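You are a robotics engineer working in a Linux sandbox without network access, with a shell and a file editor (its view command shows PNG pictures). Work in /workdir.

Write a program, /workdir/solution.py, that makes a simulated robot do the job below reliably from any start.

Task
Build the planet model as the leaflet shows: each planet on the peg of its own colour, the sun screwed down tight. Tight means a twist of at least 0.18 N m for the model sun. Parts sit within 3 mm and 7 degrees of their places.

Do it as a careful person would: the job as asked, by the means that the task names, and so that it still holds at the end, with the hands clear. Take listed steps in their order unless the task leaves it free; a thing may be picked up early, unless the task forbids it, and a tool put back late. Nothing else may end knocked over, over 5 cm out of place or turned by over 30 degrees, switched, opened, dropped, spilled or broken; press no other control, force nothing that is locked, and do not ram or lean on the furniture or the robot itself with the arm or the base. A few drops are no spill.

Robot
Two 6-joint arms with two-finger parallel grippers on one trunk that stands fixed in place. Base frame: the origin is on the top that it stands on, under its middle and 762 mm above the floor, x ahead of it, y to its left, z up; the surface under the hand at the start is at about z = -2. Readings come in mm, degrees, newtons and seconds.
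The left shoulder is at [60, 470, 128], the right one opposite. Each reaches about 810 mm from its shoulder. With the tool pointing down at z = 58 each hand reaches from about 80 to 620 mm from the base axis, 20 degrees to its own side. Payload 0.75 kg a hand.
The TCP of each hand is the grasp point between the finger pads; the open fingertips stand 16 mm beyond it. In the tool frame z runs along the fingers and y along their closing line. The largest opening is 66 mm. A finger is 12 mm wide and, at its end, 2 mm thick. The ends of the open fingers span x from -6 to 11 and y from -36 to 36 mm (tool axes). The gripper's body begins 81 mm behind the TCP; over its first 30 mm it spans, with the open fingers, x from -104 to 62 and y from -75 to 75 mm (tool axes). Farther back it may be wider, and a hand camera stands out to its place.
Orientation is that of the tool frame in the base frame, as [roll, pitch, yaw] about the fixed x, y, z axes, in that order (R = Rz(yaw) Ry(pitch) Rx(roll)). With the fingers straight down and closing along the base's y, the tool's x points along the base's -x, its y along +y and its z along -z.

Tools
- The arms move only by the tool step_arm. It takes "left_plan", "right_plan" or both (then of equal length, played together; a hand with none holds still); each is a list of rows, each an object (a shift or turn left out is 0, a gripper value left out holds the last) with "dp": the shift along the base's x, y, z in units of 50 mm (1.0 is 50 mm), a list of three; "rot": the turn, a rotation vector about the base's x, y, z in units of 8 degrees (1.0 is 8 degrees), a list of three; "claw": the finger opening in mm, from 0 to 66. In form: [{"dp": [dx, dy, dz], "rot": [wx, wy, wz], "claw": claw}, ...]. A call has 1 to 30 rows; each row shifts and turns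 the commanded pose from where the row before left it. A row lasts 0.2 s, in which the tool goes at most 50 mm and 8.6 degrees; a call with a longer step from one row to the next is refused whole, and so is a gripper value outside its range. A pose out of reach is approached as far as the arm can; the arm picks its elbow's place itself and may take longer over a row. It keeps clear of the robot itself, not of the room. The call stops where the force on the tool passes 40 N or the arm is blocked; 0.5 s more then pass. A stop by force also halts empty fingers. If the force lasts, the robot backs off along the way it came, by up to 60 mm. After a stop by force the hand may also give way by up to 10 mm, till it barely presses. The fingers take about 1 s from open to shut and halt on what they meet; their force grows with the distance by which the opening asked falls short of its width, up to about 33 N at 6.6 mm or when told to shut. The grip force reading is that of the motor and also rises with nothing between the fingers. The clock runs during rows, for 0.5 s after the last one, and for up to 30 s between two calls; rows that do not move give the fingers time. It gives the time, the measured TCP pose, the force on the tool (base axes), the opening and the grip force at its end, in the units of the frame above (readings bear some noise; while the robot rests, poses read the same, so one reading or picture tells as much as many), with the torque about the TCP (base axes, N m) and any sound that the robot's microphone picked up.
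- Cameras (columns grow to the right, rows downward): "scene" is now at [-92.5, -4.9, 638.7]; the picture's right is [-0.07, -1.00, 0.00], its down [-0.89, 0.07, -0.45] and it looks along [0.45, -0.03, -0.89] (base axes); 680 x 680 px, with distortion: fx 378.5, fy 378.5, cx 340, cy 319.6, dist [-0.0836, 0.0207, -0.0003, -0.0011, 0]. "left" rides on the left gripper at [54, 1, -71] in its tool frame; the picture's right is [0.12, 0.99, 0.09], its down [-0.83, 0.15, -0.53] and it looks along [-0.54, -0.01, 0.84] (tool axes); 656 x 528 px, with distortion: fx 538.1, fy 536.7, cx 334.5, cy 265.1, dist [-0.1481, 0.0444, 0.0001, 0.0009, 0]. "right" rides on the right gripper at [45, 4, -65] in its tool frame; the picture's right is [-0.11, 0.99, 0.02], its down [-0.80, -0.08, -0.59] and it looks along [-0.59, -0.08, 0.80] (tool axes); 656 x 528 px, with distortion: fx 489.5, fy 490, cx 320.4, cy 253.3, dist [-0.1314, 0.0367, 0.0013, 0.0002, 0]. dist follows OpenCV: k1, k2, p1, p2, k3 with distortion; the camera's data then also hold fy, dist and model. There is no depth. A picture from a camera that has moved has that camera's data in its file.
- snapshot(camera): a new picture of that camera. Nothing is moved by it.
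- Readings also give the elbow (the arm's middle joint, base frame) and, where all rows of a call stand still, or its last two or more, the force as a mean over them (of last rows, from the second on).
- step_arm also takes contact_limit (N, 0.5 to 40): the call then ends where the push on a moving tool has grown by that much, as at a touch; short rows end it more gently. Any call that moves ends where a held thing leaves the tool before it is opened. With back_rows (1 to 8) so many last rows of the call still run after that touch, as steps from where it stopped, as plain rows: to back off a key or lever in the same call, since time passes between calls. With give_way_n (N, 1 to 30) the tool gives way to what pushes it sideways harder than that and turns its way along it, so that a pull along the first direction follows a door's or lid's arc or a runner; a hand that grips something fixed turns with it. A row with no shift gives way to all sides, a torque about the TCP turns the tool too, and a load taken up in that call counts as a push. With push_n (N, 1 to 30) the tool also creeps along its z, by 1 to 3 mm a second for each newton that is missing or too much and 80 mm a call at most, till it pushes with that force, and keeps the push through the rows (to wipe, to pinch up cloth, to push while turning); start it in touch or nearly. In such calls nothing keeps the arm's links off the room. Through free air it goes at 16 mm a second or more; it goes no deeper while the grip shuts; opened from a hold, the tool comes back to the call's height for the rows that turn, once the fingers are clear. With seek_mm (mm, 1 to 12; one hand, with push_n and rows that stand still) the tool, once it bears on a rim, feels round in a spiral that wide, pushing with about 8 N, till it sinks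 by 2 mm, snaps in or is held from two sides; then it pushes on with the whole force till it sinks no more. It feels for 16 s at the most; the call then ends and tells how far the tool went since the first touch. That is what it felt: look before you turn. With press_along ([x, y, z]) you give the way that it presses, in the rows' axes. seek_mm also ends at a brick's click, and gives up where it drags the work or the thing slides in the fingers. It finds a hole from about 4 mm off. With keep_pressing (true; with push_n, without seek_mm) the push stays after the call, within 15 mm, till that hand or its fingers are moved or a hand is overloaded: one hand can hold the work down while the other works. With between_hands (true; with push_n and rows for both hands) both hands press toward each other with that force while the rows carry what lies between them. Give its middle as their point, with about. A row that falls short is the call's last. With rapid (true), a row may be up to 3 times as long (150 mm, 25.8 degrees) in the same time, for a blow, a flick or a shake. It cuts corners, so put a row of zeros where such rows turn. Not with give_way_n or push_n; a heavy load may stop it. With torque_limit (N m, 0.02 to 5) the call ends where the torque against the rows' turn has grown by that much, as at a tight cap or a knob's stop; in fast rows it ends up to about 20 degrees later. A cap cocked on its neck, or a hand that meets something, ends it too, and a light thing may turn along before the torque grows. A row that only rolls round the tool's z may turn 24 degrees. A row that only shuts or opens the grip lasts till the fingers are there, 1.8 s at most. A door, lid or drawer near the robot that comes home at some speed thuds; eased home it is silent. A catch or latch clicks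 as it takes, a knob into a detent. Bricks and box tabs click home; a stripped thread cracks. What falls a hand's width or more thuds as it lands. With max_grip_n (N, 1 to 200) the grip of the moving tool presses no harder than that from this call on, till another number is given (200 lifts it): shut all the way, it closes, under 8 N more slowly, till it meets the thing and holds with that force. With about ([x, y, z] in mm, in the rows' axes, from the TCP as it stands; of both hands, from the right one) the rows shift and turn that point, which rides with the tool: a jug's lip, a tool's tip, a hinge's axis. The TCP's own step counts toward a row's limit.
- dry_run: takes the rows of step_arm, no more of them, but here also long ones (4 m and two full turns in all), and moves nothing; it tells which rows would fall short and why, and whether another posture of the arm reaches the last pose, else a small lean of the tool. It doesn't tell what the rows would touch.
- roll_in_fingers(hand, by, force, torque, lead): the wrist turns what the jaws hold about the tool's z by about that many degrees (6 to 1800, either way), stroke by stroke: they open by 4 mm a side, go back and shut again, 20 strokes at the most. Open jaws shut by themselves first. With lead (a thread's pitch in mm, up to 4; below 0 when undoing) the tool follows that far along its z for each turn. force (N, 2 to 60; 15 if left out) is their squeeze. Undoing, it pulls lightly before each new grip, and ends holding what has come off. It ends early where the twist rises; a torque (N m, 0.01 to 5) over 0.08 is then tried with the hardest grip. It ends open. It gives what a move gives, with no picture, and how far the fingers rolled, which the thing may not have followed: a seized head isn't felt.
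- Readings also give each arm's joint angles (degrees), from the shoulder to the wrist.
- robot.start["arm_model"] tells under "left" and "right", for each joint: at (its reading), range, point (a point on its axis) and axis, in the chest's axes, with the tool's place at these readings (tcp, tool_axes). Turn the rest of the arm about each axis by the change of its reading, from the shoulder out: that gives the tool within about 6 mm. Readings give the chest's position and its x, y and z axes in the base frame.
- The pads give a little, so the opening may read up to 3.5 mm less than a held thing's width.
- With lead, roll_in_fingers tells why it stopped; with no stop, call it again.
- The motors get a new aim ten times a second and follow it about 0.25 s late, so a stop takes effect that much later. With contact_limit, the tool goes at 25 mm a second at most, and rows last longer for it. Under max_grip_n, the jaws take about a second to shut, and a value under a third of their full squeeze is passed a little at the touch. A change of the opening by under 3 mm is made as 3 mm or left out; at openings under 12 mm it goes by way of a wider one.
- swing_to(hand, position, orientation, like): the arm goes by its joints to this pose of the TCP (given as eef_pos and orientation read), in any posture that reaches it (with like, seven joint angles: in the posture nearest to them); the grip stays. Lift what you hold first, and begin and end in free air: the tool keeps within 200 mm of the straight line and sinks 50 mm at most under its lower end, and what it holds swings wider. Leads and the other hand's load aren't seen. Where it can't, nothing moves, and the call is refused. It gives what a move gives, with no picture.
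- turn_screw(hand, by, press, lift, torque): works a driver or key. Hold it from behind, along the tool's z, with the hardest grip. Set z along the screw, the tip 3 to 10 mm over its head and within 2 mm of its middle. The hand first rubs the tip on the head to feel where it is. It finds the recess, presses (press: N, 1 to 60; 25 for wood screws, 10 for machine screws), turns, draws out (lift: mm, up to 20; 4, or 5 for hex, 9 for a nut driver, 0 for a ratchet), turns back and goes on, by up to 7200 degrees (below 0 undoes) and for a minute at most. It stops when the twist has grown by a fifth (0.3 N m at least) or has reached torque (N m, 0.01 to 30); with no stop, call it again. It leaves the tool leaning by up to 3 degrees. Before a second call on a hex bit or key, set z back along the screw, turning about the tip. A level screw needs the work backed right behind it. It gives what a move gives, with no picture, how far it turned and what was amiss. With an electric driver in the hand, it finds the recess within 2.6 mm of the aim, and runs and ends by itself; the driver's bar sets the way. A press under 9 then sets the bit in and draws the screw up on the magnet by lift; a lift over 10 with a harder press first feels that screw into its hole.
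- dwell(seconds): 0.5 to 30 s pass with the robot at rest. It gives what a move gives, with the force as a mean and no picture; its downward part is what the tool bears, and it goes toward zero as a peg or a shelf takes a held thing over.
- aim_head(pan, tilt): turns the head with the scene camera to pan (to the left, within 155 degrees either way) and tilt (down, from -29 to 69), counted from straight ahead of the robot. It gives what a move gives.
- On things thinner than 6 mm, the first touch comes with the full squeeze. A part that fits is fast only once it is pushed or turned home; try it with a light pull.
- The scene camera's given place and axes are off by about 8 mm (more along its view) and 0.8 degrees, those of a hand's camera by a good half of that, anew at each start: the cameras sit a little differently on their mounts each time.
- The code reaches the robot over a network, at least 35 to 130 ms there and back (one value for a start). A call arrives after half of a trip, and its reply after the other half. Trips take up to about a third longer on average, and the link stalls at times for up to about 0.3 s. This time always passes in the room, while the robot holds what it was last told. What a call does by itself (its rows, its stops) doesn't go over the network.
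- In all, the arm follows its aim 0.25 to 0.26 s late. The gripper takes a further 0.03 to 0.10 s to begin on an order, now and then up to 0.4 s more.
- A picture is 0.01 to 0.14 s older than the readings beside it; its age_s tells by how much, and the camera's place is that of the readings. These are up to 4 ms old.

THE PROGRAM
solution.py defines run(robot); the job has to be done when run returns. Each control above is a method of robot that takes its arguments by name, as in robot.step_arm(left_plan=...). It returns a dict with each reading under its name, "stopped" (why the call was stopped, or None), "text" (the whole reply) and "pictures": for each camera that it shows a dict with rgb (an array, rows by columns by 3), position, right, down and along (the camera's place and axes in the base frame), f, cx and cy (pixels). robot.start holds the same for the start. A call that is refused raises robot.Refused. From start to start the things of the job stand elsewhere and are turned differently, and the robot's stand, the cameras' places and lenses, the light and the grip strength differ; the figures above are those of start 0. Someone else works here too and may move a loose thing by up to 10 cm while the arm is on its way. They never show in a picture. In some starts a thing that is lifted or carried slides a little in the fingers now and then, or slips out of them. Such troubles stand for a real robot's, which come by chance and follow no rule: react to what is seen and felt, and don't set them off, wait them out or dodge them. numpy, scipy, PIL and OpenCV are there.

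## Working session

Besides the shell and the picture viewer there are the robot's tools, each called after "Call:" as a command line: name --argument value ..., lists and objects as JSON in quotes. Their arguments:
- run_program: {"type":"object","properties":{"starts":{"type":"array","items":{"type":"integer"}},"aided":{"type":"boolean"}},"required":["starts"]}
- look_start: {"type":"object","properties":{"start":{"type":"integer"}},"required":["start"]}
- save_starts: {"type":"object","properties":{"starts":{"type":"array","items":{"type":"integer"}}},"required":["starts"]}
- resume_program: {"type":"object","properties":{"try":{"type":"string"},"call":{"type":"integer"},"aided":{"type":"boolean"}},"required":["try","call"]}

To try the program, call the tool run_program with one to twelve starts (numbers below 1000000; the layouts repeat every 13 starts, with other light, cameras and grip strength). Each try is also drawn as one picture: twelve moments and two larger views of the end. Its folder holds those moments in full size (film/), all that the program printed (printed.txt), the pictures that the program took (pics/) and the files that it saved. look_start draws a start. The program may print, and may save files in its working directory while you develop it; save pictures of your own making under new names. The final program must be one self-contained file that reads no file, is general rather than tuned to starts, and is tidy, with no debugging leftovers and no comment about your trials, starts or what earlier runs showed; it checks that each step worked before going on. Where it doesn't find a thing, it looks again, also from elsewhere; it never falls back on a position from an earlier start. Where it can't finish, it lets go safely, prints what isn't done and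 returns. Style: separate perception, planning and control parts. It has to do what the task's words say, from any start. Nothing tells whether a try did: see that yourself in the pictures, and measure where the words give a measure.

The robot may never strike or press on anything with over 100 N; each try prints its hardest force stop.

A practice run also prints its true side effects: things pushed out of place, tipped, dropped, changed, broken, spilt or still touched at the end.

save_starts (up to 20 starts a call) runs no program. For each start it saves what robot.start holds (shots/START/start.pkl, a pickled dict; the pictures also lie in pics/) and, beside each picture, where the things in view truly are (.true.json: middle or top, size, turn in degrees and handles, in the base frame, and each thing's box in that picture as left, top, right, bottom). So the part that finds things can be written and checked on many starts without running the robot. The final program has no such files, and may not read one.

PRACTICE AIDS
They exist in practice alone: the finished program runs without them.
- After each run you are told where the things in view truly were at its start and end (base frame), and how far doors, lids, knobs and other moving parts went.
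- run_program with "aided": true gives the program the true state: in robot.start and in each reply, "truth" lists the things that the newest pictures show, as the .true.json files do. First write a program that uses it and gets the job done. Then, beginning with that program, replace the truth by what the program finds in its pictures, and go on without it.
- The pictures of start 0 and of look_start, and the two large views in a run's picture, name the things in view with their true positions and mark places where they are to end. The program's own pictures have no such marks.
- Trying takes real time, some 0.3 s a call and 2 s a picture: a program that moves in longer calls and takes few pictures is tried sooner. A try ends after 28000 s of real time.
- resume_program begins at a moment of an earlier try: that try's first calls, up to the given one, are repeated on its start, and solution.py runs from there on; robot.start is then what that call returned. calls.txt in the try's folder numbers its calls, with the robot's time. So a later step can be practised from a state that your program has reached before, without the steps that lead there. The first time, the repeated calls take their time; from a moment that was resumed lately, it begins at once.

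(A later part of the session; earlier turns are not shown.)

```bash
cd /workdir && ls dev dev/src runs && wc -l dev/src/*.py dev/harness.py && cat dev/mk.sh dev/d.sh && cat dev/src/a_head.py dev/src/b_kit.py
```

```text
dev:
ba.py
d.sh
dims.py
e1.py
e2.py
e3.py
e4.py
e5.py
e6.py
fits.py
harness.py
j1.py
k1.py
kin.py
lag.py
lag2.py
ld.py
mk.sh
mont.py
small.py
src
src_old
t_find.py
t_find2.py
tmpkit.py
vis.py
xlib.py

dev/src:
a_head.py
b_kit.py
c_view.py
c_wfind.py
c_xbench.py
d_plan.py
e_hand.py
f_job.py

runs:
002_start11
003_start0
004_start0
004_start5
004_start7
005_start13
005_start19
006_start14
006_start15
007_start7
008_start7
009_start7
010_start0
010_start1
010_start10
010_start11
010_start12
010_start2
010_start3
010_start4
010_start5
010_start6
010_start8
010_start9
011_start16
011_start20
011_start27
011_start32
012_start5
013_start5
   181 dev/src/a_head.py
   263 dev/src/b_kit.py
   345 dev/src/c_view.py
   226 dev/src/c_wfind.py
   129 dev/src/c_xbench.py
   198 dev/src/d_plan.py
   168 dev/src/e_hand.py
   547 dev/src/f_job.py
    67 dev/harness.py
  2124 total
#!/bin/bash
cd /workdir; cat dev/src/*.py dev/harness.py "$@" > solution.py; python -m py_compile solution.py; python -m pyflakes solution.py 2>/dev/null
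#!/bin/bash
sed -e "s/  */ /g; s/\[ /[/g; s/ \]/]/g; s/\. / /g; s/\.\]/]/g; s/-0 /0 /g; s/-0\]/0]/g; s/, / /g" /workdir/runs/$1/dbg.txt
"""Builds the planet model: four orbit arms on the post, the sun screwed down, eight planets, the ring.

The file has five parts: geometry, the kit's shapes, perception, planning and control.
Lengths are in mm; poses are 4 x 4 matrices in the robot's base frame unless said otherwise.
"""
import itertools
from dataclasses import dataclass
from functools import cached_property

import cv2
import numpy as np
from scipy.optimize import least_squares
from scipy.spatial.transform import Rotation


# ======================================================================================
# Geometry and kinematics
# ======================================================================================

UP = np.array([0.0, 0.0, 1.0])


def rot_x(a):
    c, s = np.cos(a), np.sin(a)
    return np.array([[1, 0, 0], [0, c, -s], [0, s, c]])


def rot_y(a):
    c, s = np.cos(a), np.sin(a)
    return np.array([[c, 0, s], [0, 1, 0], [-s, 0, c]])


def rot_z(a):
    c, s = np.cos(a), np.sin(a)
    return np.array([[c, -s, 0], [s, c, 0], [0, 0, 1]])


def rot_of(vector):
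    return cv2.Rodrigues(np.array(vector, float))[0]


def vector_of(rot):
    return Rotation.from_matrix(rot).as_rotvec()


def unit(v):
    v = np.asarray(v, float)
    return v / np.maximum(np.linalg.norm(v, axis=-1, keepdims=True), 1e-12)


def wrap(angle, period=2 * np.pi):
    return (angle + period / 2) % period - period / 2


def grid(*ranges):
    """All combinations of evenly spaced values; each range is given as first, last and count."""
    return np.array(list(itertools.product(*(np.linspace(*spec) for spec in ranges))))


def pose(position=(0, 0, 0), rot=None):
    result = np.eye(4)
    result[:3, 3] = position
    if rot is not None:
        result[:3, :3] = rot
    return result


def inverse(T):
    return pose(-T[:3, :3].T @ T[:3, 3], T[:3, :3].T)


def carry(T, points):
    return np.asarray(points, float) @ T[:3, :3].T + T[:3, 3]


def shifted(T, shift):
    return pose(T[:3, 3] + shift, T[:3, :3])


def raised(T, height):
    return shifted(T, UP * height)


def nudged(T, twist):
    """T shifted by twist[:3] and turned about its own origin by twist[3:], both in the outer axes."""
    return pose(T[:3, 3] + twist[:3], rot_of(twist[3:]) @ T[:3, :3])


def twist_between(A, B):
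    return np.r_[B[:3, 3] - A[:3, 3], vector_of(B[:3, :3] @ A[:3, :3].T)]


def yaw_of(T):
    return np.arctan2(T[1, 0] - T[0, 1], T[0, 0] + T[1, 1])


def tilt_of(T):
    """The angle in degrees between the z axis of T and the vertical."""
    return np.degrees(np.arccos(np.clip(T[2, 2], -1, 1)))


def levelled(T):
    return pose(T[:3, 3], rot_z(yaw_of(T)))


def turn_onto(a, b):
    """The shortest turn that takes the unit vector a to the unit vector b."""
    axis = np.cross(a, b)
    return rot_of(unit(axis) * np.arctan2(np.linalg.norm(axis), a @ b))


def tool_rot(heading, pitch=0.0, roll=0.0):
    """Fingers down, the camera behind them looking along heading; pitch swings the tips ahead (degrees)."""
    heading, pitch, roll = np.radians([heading, pitch, roll])
    return rot_z(heading) @ rot_y(-pitch) @ rot_x(roll) @ np.diag([-1.0, 1.0, -1.0])


class Chain:
    """The six joints of one arm. Angles are in radians."""

    UPPER_ARM = np.array([59.55, 0.0, 300.0])
    FOREARM = 300.0
    HAND = 199.8
    FLANGE = np.array([[0.0, 0.0, 1.0], [0.0, 1.0, 0.0], [-1.0, 0.0, 0.0]])

    def __init__(self, description, chest):
        self.shoulder = np.round(np.asarray(chest, float) + description['point'][1])
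        self.sense = np.sign(description['axis'][0][2])
        self.limits = np.radians(np.delete(description['range'], 2, axis=0))

    def links(self, q):
        """The tool's pose, the joints' axes and a point on each axis."""
        waist = rot_z(self.sense * q[0])
        upper = waist @ rot_y(q[1])
        fore = upper @ rot_y(q[2] - np.pi / 2)
        hand = fore @ rot_x(self.sense * q[3]) @ rot_y(q[4])
        elbow = self.shoulder + upper @ self.UPPER_ARM
        wrist = elbow + fore[:, 0] * self.FOREARM
        tool = pose(wrist + hand[:, 0] * self.HAND, hand @ rot_x(self.sense * q[5]) @ self.FLANGE)
        axes = [self.sense * UP, waist[:, 1], waist[:, 1], self.sense * fore[:, 0], hand[:, 1],
                self.sense * hand[:, 0]]
        return tool, np.array(axes), np.array([self.shoulder, self.shoulder, elbow, wrist, wrist, wrist])

    def forward(self, q):
        return self.links(q)[0]

    def jacobian(self, q, point):
        _, axes, points = self.links(q)
        return np.vstack([np.cross(axes, point - points).T, axes.T])

    def backward(self, tool, spare=3.0):
        """The joint angles for a tool pose, or None where it is out of reach or near a joint's end."""
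        to_wrist = tool[:3, 3] - tool[:3, 2] * self.HAND - self.shoulder
        upper, span = np.linalg.norm(self.UPPER_ARM), np.linalg.norm(to_wrist)
        if not 120 < span < upper + self.FOREARM - spare:
            return None
        crook = np.arctan2(self.UPPER_ARM[0], self.UPPER_ARM[2])
        azimuth = np.arctan2(to_wrist[1], to_wrist[0])
        at_shoulder = np.arccos((upper ** 2 + span ** 2 - self.FOREARM ** 2) / (2 * upper * span))
        at_elbow = np.arccos((upper ** 2 + self.FOREARM ** 2 - span ** 2) / (2 * upper * self.FOREARM))
        q1 = np.arccos(to_wrist[2] / span) - at_shoulder - crook
        q2 = np.pi - at_elbow + crook
        W = (rot_z(azimuth) @ rot_y(q1 + q2 - np.pi / 2)).T @ tool[:3, :3] @ self.FLANGE.T
        q = np.array([self.sense * azimuth, q1, q2, self.sense * np.arctan2(W[1, 0], -W[2, 0]),
                      np.arccos(np.clip(W[0, 0], -1, 1)), self.sense * np.arctan2(W[0, 1], W[0, 2])])
        margin = np.radians(spare)
        inside = np.all((q > self.limits[:, 0] + margin) & (q < self.limits[:, 1] - margin))
        return q if inside and q[4] > np.radians(8) else None

    def gravity(self, q):
        """The torque (N m) that the arm's own weight roughly puts on each joint."""
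        tool, axes, points = self.links(q)
        masses = ((0.8, 0.3 * points[1] + 0.7 * points[2], 2), (0.75, (points[2] + points[3]) / 2, 3),
                  (0.9, tool[:3, 3] - 110 * tool[:3, 2], 6))
        torque = np.zeros(6)
        for mass, centre, count in masses:
            lever = (centre - points[:count]) * mass * 9.81e-3
            torque[:count] += lever[:, 0] * axes[:count, 1] - lever[:, 1] * axes[:count, 0]
        return torque


# ======================================================================================
# Shapes: the gripper, the kit and the leaflet's plan
# ======================================================================================

FINGER_TIP = 16.5


def finger_section(z, side, opening, margin=0.0):
    """The four corners of a finger's cross-section at z, in the tool's axes."""
    back = min(FINGER_TIP - z, 63.5)
    xs = (-1.5 - 0.16 * back - margin, 8.5 + 0.33 * back + margin)
    ys = (opening / 2 - margin, opening / 2 + 1.6 + 0.27 * back + margin)
    return np.array([(x, side * y, z) for x in xs for y in ys])


def slab_span(origin, direction, half):
    """Where lines enter and leave the slabs from -half to half."""
    direction = np.where(np.abs(direction) < 1e-9, 1e-9, direction)
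    a, b = (-half - origin) / direction, (half - origin) / direction
    return np.minimum(a, b), np.maximum(a, b)


def round_span(origin, direction, radius):
    """Where lines enter and leave a circle or ball round zero; an empty span where they miss it."""
    a = np.maximum((direction ** 2).sum(axis=1), 1e-12)
    b = (origin * direction).sum(axis=1) / a
    square = b * b - ((origin ** 2).sum(axis=1) - radius ** 2) / a
    root = np.where(square > 0, np.sqrt(np.abs(square)), -1.0)
    return -b - root, -b + root


def segment(a, b, spacing):
    count = int(np.clip(np.linalg.norm(b - a) / spacing, 2, 20))
    return a + np.outer((np.arange(count) + 0.5) / count, b - a), np.tile(unit(b - a), (count, 1))


def circle(centre, u, v, count):
    angles = (np.arange(count) + 0.5) * 2 * np.pi / count
    cos, sin = np.cos(angles)[:, None], np.sin(angles)[:, None]
    return centre + cos * u + sin * v, unit(cos * v - sin * u)


def joined(pieces):
    return tuple(np.vstack(part) for part in zip(*pieces)) if pieces else (np.zeros((0, 3)), np.zeros((0, 3)))


class Block:
    """An upright box; with no height it is a square drawn on a face."""

    def __init__(self, x, length, width, bottom, top, yaw=0.0):
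        self.place = pose([x, 0, (bottom + top) / 2], rot_z(yaw))
        self.half = np.array([length, width, top - bottom]) / 2

    def outline(self, eye):
        eye = carry(inverse(self.place), eye)
        pieces = []
        for axis, a, b in itertools.product(range(3), (-1, 1), (-1, 1)):
            signs = np.roll([0, a, b], axis)
            flat = self.half[2] == 0
            if (signs[2] > 0 if flat else np.any(signs * eye > self.half)):
                reach = np.eye(3)[axis] * self.half
                pieces.append(segment(signs * self.half - reach, signs * self.half + reach, 1.5))
        points, along = joined(pieces)
        return carry(self.place, points), along @ self.place[:3, :3].T

    def span(self, origin, direction, margin):
        enter, leave = slab_span(carry(inverse(self.place), origin), direction @ self.place[:3, :3],
                                 np.maximum(self.half + margin, 0))
        return enter.max(axis=1), leave.min(axis=1)

    def distance(self, points):
        beyond = np.abs(carry(inverse(self.place), points)) - self.half
        return np.linalg.norm(np.maximum(beyond, 0), axis=1) + np.minimum(beyond.max(axis=1), 0)


class Drum:
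    """An upright cylinder; rims tells which of its lower and upper edges show as lines."""

    def __init__(self, x, radius, bottom, top, rims=(True, True)):
        self.centre = np.array([x, 0, (bottom + top) / 2])
        self.radius, self.half, self.rims = radius, (top - bottom) / 2, rims

    def outline(self, eye):
        count = int(np.clip(4 * self.radius, 12, 90))
        u, v = np.eye(3)[:2] * self.radius
        pieces = [circle(self.centre + side * self.half * UP, u, v, count)
                  for side, drawn in zip((-1, 1), self.rims) if drawn]
        away = (eye - self.centre)[:2]
        if self.half > 0 and np.linalg.norm(away) > self.radius:
            spread = np.arccos(self.radius / np.linalg.norm(away))
            for angle in np.arctan2(away[1], away[0]) + np.array([-spread, spread]):
                middle = self.centre + rot_z(angle) @ u
                pieces.append(segment(middle - self.half * UP, middle + self.half * UP, 0.8))
        return joined(pieces)

    def span(self, origin, direction, margin):
        origin = origin - self.centre
        low, high = slab_span(origin[:, 2], direction[:, 2], max(self.half + margin, 0))
        enter, leave = round_span(origin[:, :2], direction[:, :2], self.radius + margin)
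        return np.maximum(low, enter), np.minimum(high, leave)

    def distance(self, points):
        local = points - self.centre
        beyond = np.c_[np.linalg.norm(local[:, :2], axis=1) - self.radius, np.abs(local[:, 2]) - self.half]
        return np.linalg.norm(np.maximum(beyond, 0), axis=1) + np.minimum(beyond.max(axis=1), 0)


class Ball:
    """A sphere round its part's origin."""

    def __init__(self, radius):
        self.radius = radius

    def outline(self, eye):
        share = min(self.radius / np.linalg.norm(eye), 0.99)
        u = unit(np.cross(eye, [0.3, 0.9, 0.1]))
        v = np.cross(unit(eye), u)
        size = self.radius * np.sqrt(1 - share ** 2)
        return circle(eye * share ** 2, u * size, v * size, 100)

    def span(self, origin, direction, margin):
        return round_span(origin, direction, self.radius + margin)

    def distance(self, points):
        return np.linalg.norm(points, axis=1) - self.radius


class Placed:
    """A solid that has been moved to a pose."""

    def __init__(self, solid, place):
        self.solid, self.place, self.back = solid, place, inverse(place)

    def outline(self, eye):
        points, along = self.solid.outline(carry(self.back, eye))
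        return carry(self.place, points), along @ self.place[:3, :3].T

    def span(self, origin, direction, margin):
        return self.solid.span(carry(self.back, origin), direction @ self.place[:3, :3], margin)

    def distance(self, points):
        return self.solid.distance(carry(self.back, points))


def placed(shape, place):
    """A shape, which is a list of solids, moved to a pose."""
    return [Placed(solid, place) for solid in shape]


def gap_to(shape, points):
    return min((solid.distance(points).min() for solid in shape), default=np.inf)


def hidden_by(shape, eye, points, margin):
    """Which points the shape, grown by margin, hides from the eye."""
    hidden = np.zeros(len(points), bool)
    for solid in shape:
        enter, leave = solid.span(points, eye - points, margin)
        hidden |= (leave > enter + 1e-9) & (leave > 0) & (enter < 1)
    return hidden


# Each planet's radius, the way from its centre to the foot of its stem, and its peg's distance from the post.
PLANETS = {'mercury': (8.9, 20.2, 40.0), 'venus': (10.9, 22.0, 50.0), 'earth': (11.4, 22.5, 56.0),
           'mars': (9.9, 21.0, 68.0), 'jupiter': (18.9, 29.7, 76.0), 'saturn': (15.4, 26.2, 92.0),
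           'uranus': (13.9, 24.8, 94.0), 'neptune': (13.4, 24.4, 104.0)}
# The arms from the bottom up: the planets of the long and the short end, and where the long end points.
ARMS = {'white': ('neptune', 'uranus', 0), 'orange': ('saturn', 'jupiter', 270),
        'pink': ('mars', 'earth', 45), 'purple': ('venus', 'mercury', 135)}
LEAFLET_ORDER = (*ARMS, 'sun', *PLANETS, 'ring')
# How much redder and how much bluer than the wooden bench each thing is, as logarithms of ratios to green.
TINTS = {'sun': (0.19, -0.85), 'mercury': (-0.05, 0.15), 'venus': (0.0, -0.09), 'earth': (-0.58, 0.45),
         'mars': (0.66, -0.19), 'jupiter': (0.17, -0.15), 'saturn': (0.02, -0.47), 'uranus': (-0.46, 0.17),
         'neptune': (-0.32, 0.8), 'white': (-0.13, 0.17), 'orange': (0.47, -0.52), 'pink': (0.37, 0.48),
         'purple': (0.1, 0.7), 'ring': (-0.04, 0.0), 'base': (-0.25, 0.8), 'tray': (-0.1, 0.42)}


@dataclass
class Part:
    name: str
    kind: str                   # base, arm, globe or ring
    shape: list
    width: float                # between the fingers
    carrier: str = None         # the part that it sits on
    seat: np.ndarray = None     # its pose on the carrier
    travel: float = 0.0         # how far above its seat it is just clear of the carrier
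    foot: float = 0.0           # how far its underside lies below its origin
    hub_turn: float = 0.0       # of an arm's square hub against its bar
    thread: float = 0.0         # how much of the way down it has to be screwed

    @cached_property
    def surface(self):
        """Some points on the part."""
        return np.vstack([solid.outline(1e3 * eye)[0][::6] for solid in self.shape for eye in np.eye(3) - 0.2])

    def lying(self, azimuth):
        """The turn of a globe that lies on its side with its stem towards azimuth."""
        stem = self.shape[1].radius
        tilt = np.arctan2(stem, self.foot) + np.arccos(self.width / 2 / np.hypot(stem, self.foot))
        return rot_z(azimuth) @ rot_y(-tilt)


@dataclass
class Tray:
    place: np.ndarray
    length: float           # between the middles of its side walls
    height: float

    @property
    def width(self):
        return 0.96 * self.length

    @property
    def walls(self):
        sides = [(self.width, self.length), (self.length, self.width)] * 2
        return [Placed(Block(across / 2, 5, along + 5, 0, self.height), self.place @ pose(rot=rot_z(k * np.pi / 2)))
                for k, (across, along) in enumerate(sides)]


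class Kit:
    """The parts of the model at one scale."""

    def __init__(self, scale):
        self.scale = s = scale
        quarter = np.array([50.14 + 1.73j, 51.06 + 32.9j, 33.32 + 23.25j, 10.99 + 30.51j])
        spots = np.concatenate([quarter * 1j ** k for k in range(4)])
        self.stars = np.c_[spots.real, spots.imag, np.full(16, 16.0)] * s
        self.parts = {}

        def drum(x, radius, bottom, top, rims=(True, True)):
            return Drum(x * s, radius * s, bottom * s, top * s, rims)

        def block(x, length, width, bottom, top, yaw=0.0):
            return Block(x * s, length * s, width * s, bottom * s, top * s, yaw)

        def add(name, kind, shape, width, carrier=None, at=(0, 0, 0), yaw=0.0, travel=0.0, foot=0.0, hub_turn=0.0):
            self.parts[name] = Part(name, kind, shape, width * s, carrier, pose(np.multiply(at, s), rot_z(yaw)),
                                    travel * s, foot * s, hub_turn)

        upper, lower = (False, True), (True, False)
        add('base', 'base', [drum(0, 75, 0, 11.7), drum(0, 71.1, 11.7, 16, upper), drum(0, 16, 16, 20),
                             block(0, 8, 8, 20, 65), drum(0, 2.9, 65, 79, (False, False))], 8)
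        for level, (name, (far, near, bearing)) in enumerate(ARMS.items()):
            ends = {far: PLANETS[far][2], near: -PLANETS[near][2]}
            turn = np.radians(bearing % 90)
            shape = [block(0, 24, 24, 0, 11.8, turn), block(0, 8.7, 8.7, 11.8, 11.8, turn),
                     block((ends[far] + ends[near]) / 2, ends[far] - ends[near], 10.2, 0, 6.2)]
            for x in ends.values():
                shape += [drum(x, 7.5, 0, 11.8), drum(x, 2.85, 11.8, 20.5, lower)]
            height = 20 + 12 * level
            add(name, 'arm', shape, 24, 'base', (0, 0, height), np.radians(bearing), 83 - height, hub_turn=turn)
            for planet, x in ends.items():
                radius, foot, _ = PLANETS[planet]
                shape = [Ball(radius * s), drum(0, 6.8, -foot, 0, lower)]
                if planet == 'saturn':
                    radius = 18.6
                    shape.append(drum(0, radius, -5.2, -3.8))
                add(planet, 'globe', shape, 2 * radius, name, (x, 0, 12 + foot), travel=12.5, foot=foot)
        add('sun', 'globe', [Ball(23.9 * s), drum(0, 8.7, -46, 0, lower)], 48, 'base', (0, 0, 114), travel=15, foot=46)
        self.parts['sun'].thread = 7.2 * s
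        add('ring', 'ring', [drum(0, 27, 0, 6), drum(0, 16.1, 6, 6, upper)], 54, 'saturn', (0, 0, -3.8), travel=19)
```

```bash
cd /workdir && cat dev/src/c_view.py dev/harness.py
```

```text
# ======================================================================================
# Perception
# ======================================================================================

class View:
    """One picture with the pose of its camera."""

    OPPONENTS = np.float32([[0.12, 0.23, 0.04], [0.45, -0.55, 0.1], [0.25, 0.4, -0.65]])

    def __init__(self, picture, camera=None, tool=None, opening=None):
        self.rgb = np.asarray(picture['rgb'], np.uint8)
        self.matrix = np.array([[picture['f'], 0, picture['cx']],
                                [0, picture.get('fy', picture['f']), picture['cy']], [0, 0, 1.0]])
        self.distortion = np.array(picture.get('dist', np.zeros(5)), float)
        self.camera = stated_pose(picture) if camera is None else camera
        self.tool = tool
        self.features = cv2.GaussianBlur(self.rgb @ self.OPPONENTS.T, (0, 0), 0.9)
        self.free = np.ones(self.rgb.shape[:2], np.uint8)
        if tool is not None:
            self._mask_fingers(opening)

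    @property
    def eye(self):
        return self.camera[:3, 3]

    @cached_property
    def tint(self):
        """Each pixel's colour against that of the wood in the picture, which takes out the camera's colour cast."""
        logs = np.log(cv2.GaussianBlur(self.rgb.astype(np.float32), (0, 0), 0.8) + 12)
        chroma = logs[..., ::2] - logs[..., 1:2]
        wood = (self.free > 0) & (chroma[..., 0] > chroma[..., 1] + 0.05) & (self.rgb[..., 1] > 60)
        return chroma - np.median(chroma[wood], axis=0) if wood.any() else chroma

    @cached_property
    def edges(self):
        return edge_field(self.features) * self.free[..., None]

    def _mask_fingers(self, opening):
        for side in (-1, 1):
            sections = [finger_section(z, side, opening, 0.7) for z in np.linspace(FINGER_TIP + 0.7, -50, 12)]
            for near, far in zip(sections, sections[1:]):
                corners = self.project(carry(self.tool, np.vstack([near, far])))
                cv2.fillConvexPoly(self.free, cv2.convexHull(np.round(corners).astype(np.int32)), 0)
        self.free = cv2.erode(self.free, np.ones((5, 5), np.uint8))

    def project(self, points):
        local = (np.atleast_2d(points) - self.eye) @ self.camera[:3, :3]
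        x, y = (local[:, :2] / np.maximum(local[:, 2:], 1.0)).T
        k1, k2, p1, p2, k3 = self.distortion
        r2 = np.minimum(x * x + y * y, 3.0)
        radial = 1 + r2 * (k1 + r2 * (k2 + r2 * k3))
        bent = np.c_[x * radial + 2 * p1 * x * y + p2 * (r2 + 2 * x * x),
                     y * radial + 2 * p2 * x * y + p1 * (r2 + 2 * y * y)]
        pixels = bent * np.diag(self.matrix)[:2] + self.matrix[:2, 2]
        pixels[local[:, 2] < 1.0] = -1e4
        return np.clip(pixels, -1e4, 1e4)

    def rays(self, pixels):
        flat = cv2.undistortPointsIter(np.array(pixels, float).reshape(-1, 1, 2), self.matrix, self.distortion,
                                       None, None, (cv2.TERM_CRITERIA_COUNT, 20, 0)).reshape(-1, 2)
        return unit(np.c_[flat, np.ones(len(flat))] @ self.camera[:3, :3].T)

    def on_plane(self, pixels, height):
        rays = self.rays(pixels)
        return self.eye + rays * ((height - self.eye[2]) / np.minimum(rays[:, 2:], -0.02))

    def pixel_size(self, point):
        """How many mm a pixel spans at a point."""
        return np.linalg.norm(point - self.eye, axis=-1) / self.matrix[0, 0]

    def shows(self, pixels, border=3):
        """Which pixels lie in the picture and off the fingers."""
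        rows, columns = self.free.shape
        u, v = np.round(pixels).astype(int).T
        inside = (u >= border) & (v >= border) & (u < columns - border) & (v < rows - border)
        return inside & (self.free[np.clip(v, 0, rows - 1), np.clip(u, 0, columns - 1)] > 0)

    def sample(self, image, pixels):
        """The image's values at an array of pixels with two leading axes."""
        pixels = np.asarray(pixels, np.float32)
        return cv2.remap(image, pixels[..., 0], pixels[..., 1], cv2.INTER_LINEAR, borderMode=cv2.BORDER_REPLICATE)

    def pixel_rates(self, points, origin):
        """How the points' pixels change with a twist about origin: an array of n x 2 x 6."""
        here = self.project(points)
        by_shift = np.stack([(self.project(points + 0.01 * axis) - here) / 0.01 for axis in np.eye(3)], axis=2)
        return np.concatenate([by_shift, np.cross((points - origin)[:, None, :], by_shift)], axis=2)


def stated_pose(picture):
    u, _, v = np.linalg.svd(np.c_[picture['right'], picture['down'], picture['along']])
    return pose(picture['position'], u @ v)


def doubled(directions):
    """Directions, given as complex numbers, as pairs in which opposite directions are the same."""
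    square = directions ** 2
    return np.stack([square.real, square.imag], axis=-1).astype(np.float32)


def edge_field(features):
    """The doubled direction across the edge at each pixel; its length nears 1 on clear edges."""
    field = doubled(cv2.Sobel(features, -1, 1, 0) + 1j * cv2.Sobel(features, -1, 0, 1)).sum(axis=2) / 64
    return field / (np.linalg.norm(field, axis=2, keepdims=True) + 2.0)


# ---- The stars on the base -----------------------------------------------------------

def blueness(rgb):
    red, _, blue = np.moveaxis(cv2.GaussianBlur(rgb.astype(np.float32), (0, 0), 0.8), 2, 0)
    return (blue - red) / (blue + red + 10)


def star_spots(view):
    """Light spots wholly surrounded by something bluer, as rows of column, row and area.

    Glare bleaches the base, so several levels of blueness are tried.
    """
    tint = blueness(view.rgb)
    rows, columns = tint.shape
    taken = np.zeros(tint.shape, bool)
    spots = []
    for level in (0.12, 0.2, 0.04, -0.04, -0.12):
        blue = tint > level
        _, labels, boxes, _ = cv2.connectedComponentsWithStats((~blue).astype(np.uint8))
        for index in np.flatnonzero((boxes[:, 4] >= 8) & (boxes[:, 4] <= 9000)):
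            left, top, width, height, _ = boxes[index]
            if min(left, top, columns - left - width, rows - top - height) < 4:
                continue
            window = np.s_[top - 4:top + height + 4, left - 4:left + width + 4]
            spot = (labels[window] == index).astype(np.uint8)
            near = cv2.dilate(spot, np.ones((5, 5))) > 0
            around = (cv2.dilate(spot, np.ones((9, 9))) > 0) & ~near & blue[window]
            if taken[window][spot > 0].any() or not around.any():
                continue
            red = view.rgb[window][..., 0].astype(float)
            dark, light = np.median(red[around]), np.percentile(red[spot > 0], 90)
            if light < 1.25 * dark + 20:
                continue
            weight = np.clip(((red - dark) / (light - dark) - 0.25) / 0.5, 0, 1) * near
            v, u = np.mgrid[window]
            spots.append((np.average(u, weights=weight), np.average(v, weights=weight), weight.sum()))
            taken[window] |= weight > 0.5
    return np.array(spots).reshape(-1, 3)


def match_stars(view, spots, stars, table, yaw):
    """A rough level pose of the base that lays its stars on the spots, or None."""
    if len(spots) < 5:
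        return None
    seen = view.on_plane(spots[np.argsort(-spots[:, 2])[:40], :2], table + stars[0, 2]) @ [1, 1j, 0]
    known = stars @ [1, 1j, 0]
    pairs = [(i, j) for i, j in itertools.combinations(range(min(len(seen), 18)), 2)
             if 25 < abs(seen[i] - seen[j]) < 135]
    if not pairs:
        return None
    i, j, a, b = np.array([pair + (a, b) for pair in pairs for a, b in itertools.permutations(range(16), 2)]).T
    turn = (seen[j] - seen[i]) / (known[b] - known[a])
    shift = seen[i] - turn * known[a]
    likely = (np.abs(np.abs(turn) - 1) < 0.17) & (np.abs(wrap(np.angle(turn) - yaw)) <= np.pi / 4 + 0.02)
    if not likely.any():
        return None
    turn, shift = turn[likely], shift[likely]
    misses = np.abs((turn[:, None] * known + shift[:, None])[:, :, None] - seen).min(axis=2)
    scores = np.exp(-(misses / 3) ** 2).sum(axis=1)
    best = scores.argmax()
    if scores[best] < 4.4:
        return None
    guess = turn[best] * known + shift[best]
    pixels = view.project(np.c_[guess.real, guess.imag, table + stars[:, 2]])
    return pose([shift[best].real, shift[best].imag, table], rot_z(np.angle(turn[best]))), pixels, misses[best] < 4


def locate_by_stars(view, kit, former, doubt):
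    """The base's pose and the number of stars that agree with it, or None.

    The base is level and as high as in its former pose; doubt gives how far (mm, radians) the view may belie
    that. Its pattern repeats every quarter turn, so the turn nearest to the former one is given.
    """
    spots = star_spots(view)
    rough = match_stars(view, spots, kit.stars, former[2, 3], yaw_of(former))
    if rough is None:
        return None
    start, pixels, used = rough
    prior = np.diag(1 / np.array([1e3, 1e3, doubt[0], doubt[1], doubt[1], 10.0]) ** 2)
    T = start
    for tolerance in (None, None, None, 6.0, 3.0, 1.5, 1.0, 0.7, 0.7):
        points = carry(T, kit.stars)
        expected = view.project(points)
        if tolerance is not None:
            pixels = expected
        distances = np.linalg.norm(pixels[:, None] - spots[None, :, :2], axis=2)
        weight = used * 1.0 if tolerance is None else 1 / (1 + (distances.min(axis=1) / tolerance) ** 4) ** 2
        miss = (spots[distances.argmin(axis=1), :2] - expected).ravel()
        rates = view.pixel_rates(points, T[:3, 3]).reshape(-1, 6)
        weighted = rates.T * np.repeat(weight, 2) / 0.15 ** 2
        T = nudged(T, np.linalg.solve(weighted @ rates + prior, weighted @ miss + prior @ twist_between(T, start)))
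    agreeing = int((distances.min(axis=1) < 0.8).sum())
    return (T, agreeing) if agreeing >= 5 else None


# ---- Calibration of a hand and its camera --------------------------------------------

class Calibration:
    """Relates an arm's joint readings to where its tool and camera truly are."""

    SPREAD = np.r_[np.radians([0.7, 1.0, 1.0, 2.5, 2.5, 2.5]),    # joint offsets
                   np.radians([0.05, 0.2, 0.15, 0.15]),           # sag of joints 2 to 5, per N m
                   4.0, 4.0, 5.0, np.radians([0.3, 0.3, 0.3])]    # the camera on its bracket

    def __init__(self, chain, stated_mount, values=None):
        self.chain = chain
        self.stated_mount = stated_mount
        self.values = np.zeros(len(self.SPREAD)) if values is None else values
        self.mount = nudged(stated_mount, self.values[10:])
        self.frame = pose()

    def error(self, q):
        return self.values[:6] + np.r_[0, self.values[6:10], 0] * self.chain.gravity(q)

    def tool(self, q):
        return self.frame @ self.chain.forward(q + self.error(q))

    def camera(self, q):
        return self.tool(q) @ self.mount

    def readings_for(self, tool, spare=3.0):
        """The joint readings at which the tool truly has this pose, or None if it can't."""
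        true = self.chain.backward(inverse(self.frame) @ tool, 0.5)
        if true is None:
            return None
        q = true - self.error(true - self.error(true))
        check = self.chain.backward(self.chain.forward(q), spare)
        return q if check is not None and np.allclose(check, q, atol=1e-3) else None


def fit_calibration(calibration, sightings, scale_spread):
    """Fits a calibration to sightings (joint readings, pose of the base in the camera) of the resting base.

    Gives the calibration, the base's pose, the factor on the kit's size and each sighting's miss in mm.
    """
    first = levelled(calibration.camera(sightings[-1][0]) @ sightings[-1][1])
    spread = np.r_[Calibration.SPREAD, 50.0, 50.0, 30.0, 1.0, scale_spread]
    noise = np.r_[0.35, 0.35, 0.35, np.radians([0.1, 0.1, 0.1])]

    def unpack(x):
        x = x * spread
        return (Calibration(calibration.chain, calibration.stated_mount, x[:16]),
                nudged(first, np.r_[x[16:19], 0, 0, x[19]]), 1 + x[20])

    def misses(x):
        trial, base, factor = unpack(x)
        return np.array([twist_between(base, trial.camera(q) @ pose(seen[:3, 3] * factor, seen[:3, :3]))
                         for q, seen in sightings])

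    best = least_squares(lambda x: np.r_[(misses(x) / noise).ravel(), x], np.zeros(len(spread)), method='lm').x
    return *unpack(best), np.linalg.norm(misses(best) / noise * noise[0], axis=1)


# ---- Fitting a shape to the edges in pictures ----------------------------------------

@dataclass
class Fit:
    pose: np.ndarray
    support: float          # the share of the visible outline that lies on an edge
    count: int              # how many outline points were visible

    def holds(self, support=0.6, count=25):
        return self.support >= support and self.count >= count


def visible_outline(view, shape, T, others=()):
    """The shape's outline as far as the view shows it: points, their pixels and the pixels' normals."""
    eye = carry(inverse(T), view.eye)
    local, along = joined([solid.outline(eye) for solid in shape])
    points = carry(T, local)
    pixels = view.project(points)
    step = view.project(carry(T, local + 0.05 * along)) - pixels
    keep = view.shows(pixels)
    keep[keep] = ~hidden_by(shape, eye, local[keep], -0.15) & ~hidden_by(others, view.eye, points[keep], 0.5)
    return points[keep], pixels[keep], unit(np.c_[step[:, 1], -step[:, 0]])[keep]


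def edge_offsets(view, pixels, normals, reach):
    """For each pixel, the way along its normal to the likeliest edge, and how clear that edge is (0 to 1)."""
    steps = np.arange(-np.ceil(reach) - 2, np.ceil(reach) + 2.1, 0.5)
    line = pixels[:, None] + steps[:, None] * normals[:, None]
    aside = 1.2 * normals[:, None, ::-1] * [1, -1]
    profile = sum(view.sample(view.features, line + k * aside) for k in (-1, 0, 1)) / 3
    slope = np.linalg.norm(profile[:, 2:] - profile[:, :-2], axis=2)
    before, here, after = slope[:, :-2], slope[:, 1:-1], slope[:, 2:]
    clearness = here ** 2 / (here ** 2 + 1.5 ** 2) * ((here >= before) & (here > after))
    merit = clearness * here ** 0.3 * np.exp(-(steps[2:-2] / reach) ** 2)
    pick = np.arange(len(pixels)), merit.argmax(axis=1)
    bend = np.minimum(before[pick] - 2 * here[pick] + after[pick], -1e-6)
    return steps[2:-2][pick[1]] + np.clip(0.25 * (before[pick] - after[pick]) / bend, -0.5, 0.5), clearness[pick]


def best_twist(view, shape, T, twists, others=()):
    """T moved by that one of the twists which lays the shape's outline on most edges."""
    points, _, normals = visible_outline(view, shape, T, others)
    if len(points) < 10:
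        return T
    thin = slice(None, None, 1 + len(points) // 250)
    moved = np.einsum('tij,nj->tni', Rotation.from_rotvec(twists[:, 3:]).as_matrix(), points[thin] - T[:3, 3])
    pixels = view.project((moved + T[:3, 3] + twists[:, None, :3]).reshape(-1, 3)).reshape(len(twists), -1, 2)
    scores = np.einsum('tnk,nk->t', view.sample(view.edges, pixels), doubled(normals[thin] @ [1, 1j]))
    return nudged(T, twists[scores.argmax()])


def level_shifts(view, T, reach):
    """Twists that shift a pose level by up to reach mm, about two pixels apart."""
    count = min(2 * int(reach / view.pixel_size(T[:3, 3]) / 2) + 3, 61)
    shifts = grid((-reach, reach, count), (-reach, reach, count))
    shifts = shifts[np.linalg.norm(shifts, axis=1) <= reach]
    return np.c_[shifts, np.zeros((len(shifts), 4))]


def turns_about(axis, degrees, step=0.5):
    """Twists that turn a pose about an axis by up to so many degrees."""
    return np.outer(np.radians(np.arange(-degrees, degrees + 0.01, step)), np.r_[0, 0, 0, axis])


def trust(shifts, turns, axes=np.eye(3)):
    """The information matrix of a pose that is in doubt by so many mm along and degrees about the given axes."""
    spread = np.r_[np.broadcast_to(shifts, 3), np.radians(np.broadcast_to(turns, 3))]
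    both = np.kron(np.eye(2), axes)
    return both @ np.diag(spread ** -2.0) @ both.T


def fit_shape(view, shape, start, prior, others=(), first_reach=5.0):
    """Refines a shape's pose on the view's edges; prior is the trust in start, others are solids that may hide it."""
    T = start
    for reach in (first_reach, first_reach, 4.0, 3.0, 2.5, 2.0, 1.5, 1.5):
        points, pixels, normals = visible_outline(view, shape, T, others)
        if not len(points):
            return Fit(start, 0.0, 0)
        offsets, clearness = edge_offsets(view, pixels, normals, reach)
        rates = np.einsum('nk,nkj->nj', normals, view.pixel_rates(points, T[:3, 3]))
        weighted = rates.T * clearness / (1 + (offsets / (0.5 * reach)) ** 2) ** 2
        T = nudged(T, np.linalg.solve(prior + weighted @ rates, prior @ twist_between(T, start) + weighted @ offsets))
    field = view.sample(view.edges, (pixels + offsets[:, None] * normals)[None])[0]
    parallel = (field * doubled(normals @ [1, 1j])).sum(axis=1) > np.maximum(0.85 * np.linalg.norm(field, axis=1), 0.3)
    return Fit(T, float(np.mean((np.abs(offsets) < 1.2) & parallel)), len(points))


# ---- development harness ----
import pickle as _pk, traceback as _tb, time as _time, glob as _glob
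np.set_printoptions(precision=2,suppress=True,linewidth=220)
_LOG=[]; _DBG=open('dbg.txt','w'); _TRUTH={}; _T0=_time.time(); NOTES={'fits':[],'states':[]}; _LAST={}
TRUE={'base':'star base','sun':'model sun','ring':'planet ring',**{n:n+' orbit arm' for n in ARMS},**{n:'planet '+n for n in PLANETS}}
def dbg(*a):
    print(f'[{len(_LOG)}]',*[round(float(x),2) if isinstance(x,(float,np.floating)) else x for x in a],file=_DBG); _DBG.flush()
def show(T): return f'{np.round(T[:3,3],1)} yaw {np.degrees(yaw_of(T)):.1f} tilt {np.round(np.degrees(T[:2,2]),1)}'
def manner(T): return f'h{np.degrees(np.arctan2(-T[0,1],T[1,1])):.0f}p{np.degrees(np.arctan2(-T[2,0],-T[2,2])):.0f}'
def force(h): return _LAST['r'][h.side+'_force']
def truth(n):
    t=_TRUTH.get(TRUE[n]); return t and f"<{n} {[int(x) for x in t['centre']]} y{t['yaw']:.0f} t{t['tilt']}>"
def note(what,view,shape,fit,start,*more):
    NOTES['fits'].append((view.index,what,visible_outline(view,shape,fit.pose)[1].astype(np.float32)))
    dbg('  fit',what,np.round(twist_between(start,fit.pose)*[1,1,1,57,57,57],1),round(fit.support,2),fit.count,*more)
class _Robot:
    def __init__(s,r):
        s._r=r; s.start=dict(r.start); s.Refused=r.Refused; _LAST['r']=r.start; _TRUTH.update({t['name']:t for t in r.start.get('truth',[])})
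    def __getattr__(s,n):
        f=getattr(s._r,n)
        def g(**k):
            r=f(**k); c=dict(r); _TRUTH.update({t['name']:t for t in r.get('truth',[])})
            if 'left_force' in r: _LAST['r']=r
            c['pictures']={h:{a:(b if a!='rgb' else cv2.imencode('.png',b,[cv2.IMWRITE_PNG_COMPRESSION,1])[1].tobytes()) for a,b in p.items()} for h,p in r.get('pictures',{}).items()}
            _LOG.append(dict(call=n,args=k,reply=c))
            extra=[l for l in r['text'].split('\n') if not l.startswith(('left_','right_','t:','chest','head pan','taken','left joints allow','right joints allow'))]
            if extra: dbg('  ROBOT',n,extra)
            return r
        return g
_vi=View.__init__
def _vinit(s,picture,camera=None,tool=None,opening=None):
    _vi(s,picture,camera,tool,opening)
    if _LOG and _LOG[-1]['call']=='snapshot': _LOG[-1]['view']=(camera,tool,opening); s.index=len(_LOG)
View.__init__=_vinit
def _state(j):
    b=j.bench
    return _pk.loads(_pk.dumps(dict(call=len(_LOG),t=_LAST['r']['t'],key=[_LAST['r'][h.side+'_eef_pos'] for h in j.crew.hands],scale=b.kit.scale,table=b.table,base=b.base,loose=b.loose,mounted=b.mounted,
        trays={k:(t.place,t.length,t.height) for k,t in b.trays.items()},out=[h.side for h in j.crew.out],last=j.last_seen,model=j.crew.robot.start['arm_model'],
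        hands=[(h.calibration.values,h.calibration.stated_mount,h.calibration.frame,h.aim) for h in j.crew.hands])))
def _restore(j,S):
    b=j.bench; b.kit=Kit(S['scale']); b.table=S['table']; b.base=S['base']; b.loose=dict(S['loose']); b.mounted=dict(S['mounted']); b.trays={k:Tray(*v) for k,v in S['trays'].items()}
    j.crew.out=[h for h in j.crew.hands if h.side in S['out']]; j.last_seen=S['last']
    for h,(v,m,f,a) in zip(j.crew.hands,S['hands']): h.calibration=Calibration(h.chain,m,v); h.calibration.frame=f; h.aim=a
_mount=Job.mount
class _Stop(Exception): pass
def _m(j,name):
    NOTES['states'].append(_state(j)); _pk.dump(NOTES['states'],open('states.pkl','wb'))
    dbg('=====',name,'t',_LAST['r']['t'],'real',round(_time.time()-_T0),'cpu',round(_time.process_time()))
    if name==globals().get('STOP_AT'): raise _Stop()
    _mount(j,name)
Job.mount=_m
_run=run
def run(robot):
    R=_Robot(robot)
    try:
        if robot.start['t']>5:
            key=np.array([robot.start[s+'_eef_pos'] for s in ('left','right')])
            S=min((S for f in _glob.glob('/workdir/runs/*/states.pkl') for S in _pk.load(open(f,'rb'))),key=lambda S:np.abs(key-S['key']).sum())
            dbg('resumed',S['call'],S['t'],robot.start['t'],np.abs(key-S['key']).sum()); R.start.setdefault('arm_model',S['model'])
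            Job.prepare=lambda j:_restore(j,S)
        _run(R)
    except _Stop: pass
    except Exception: print(_tb.format_exc()[-700:]); dbg(_tb.format_exc())
    finally:
        dbg('END',_LAST['r']['t'],'real',round(_time.time()-_T0),'cpu',round(_time.process_time()))
        _pk.dump(dict(log=_LOG,notes=NOTES,start={k:v for k,v in robot.start.items()}),open('log.pkl','wb'))
```

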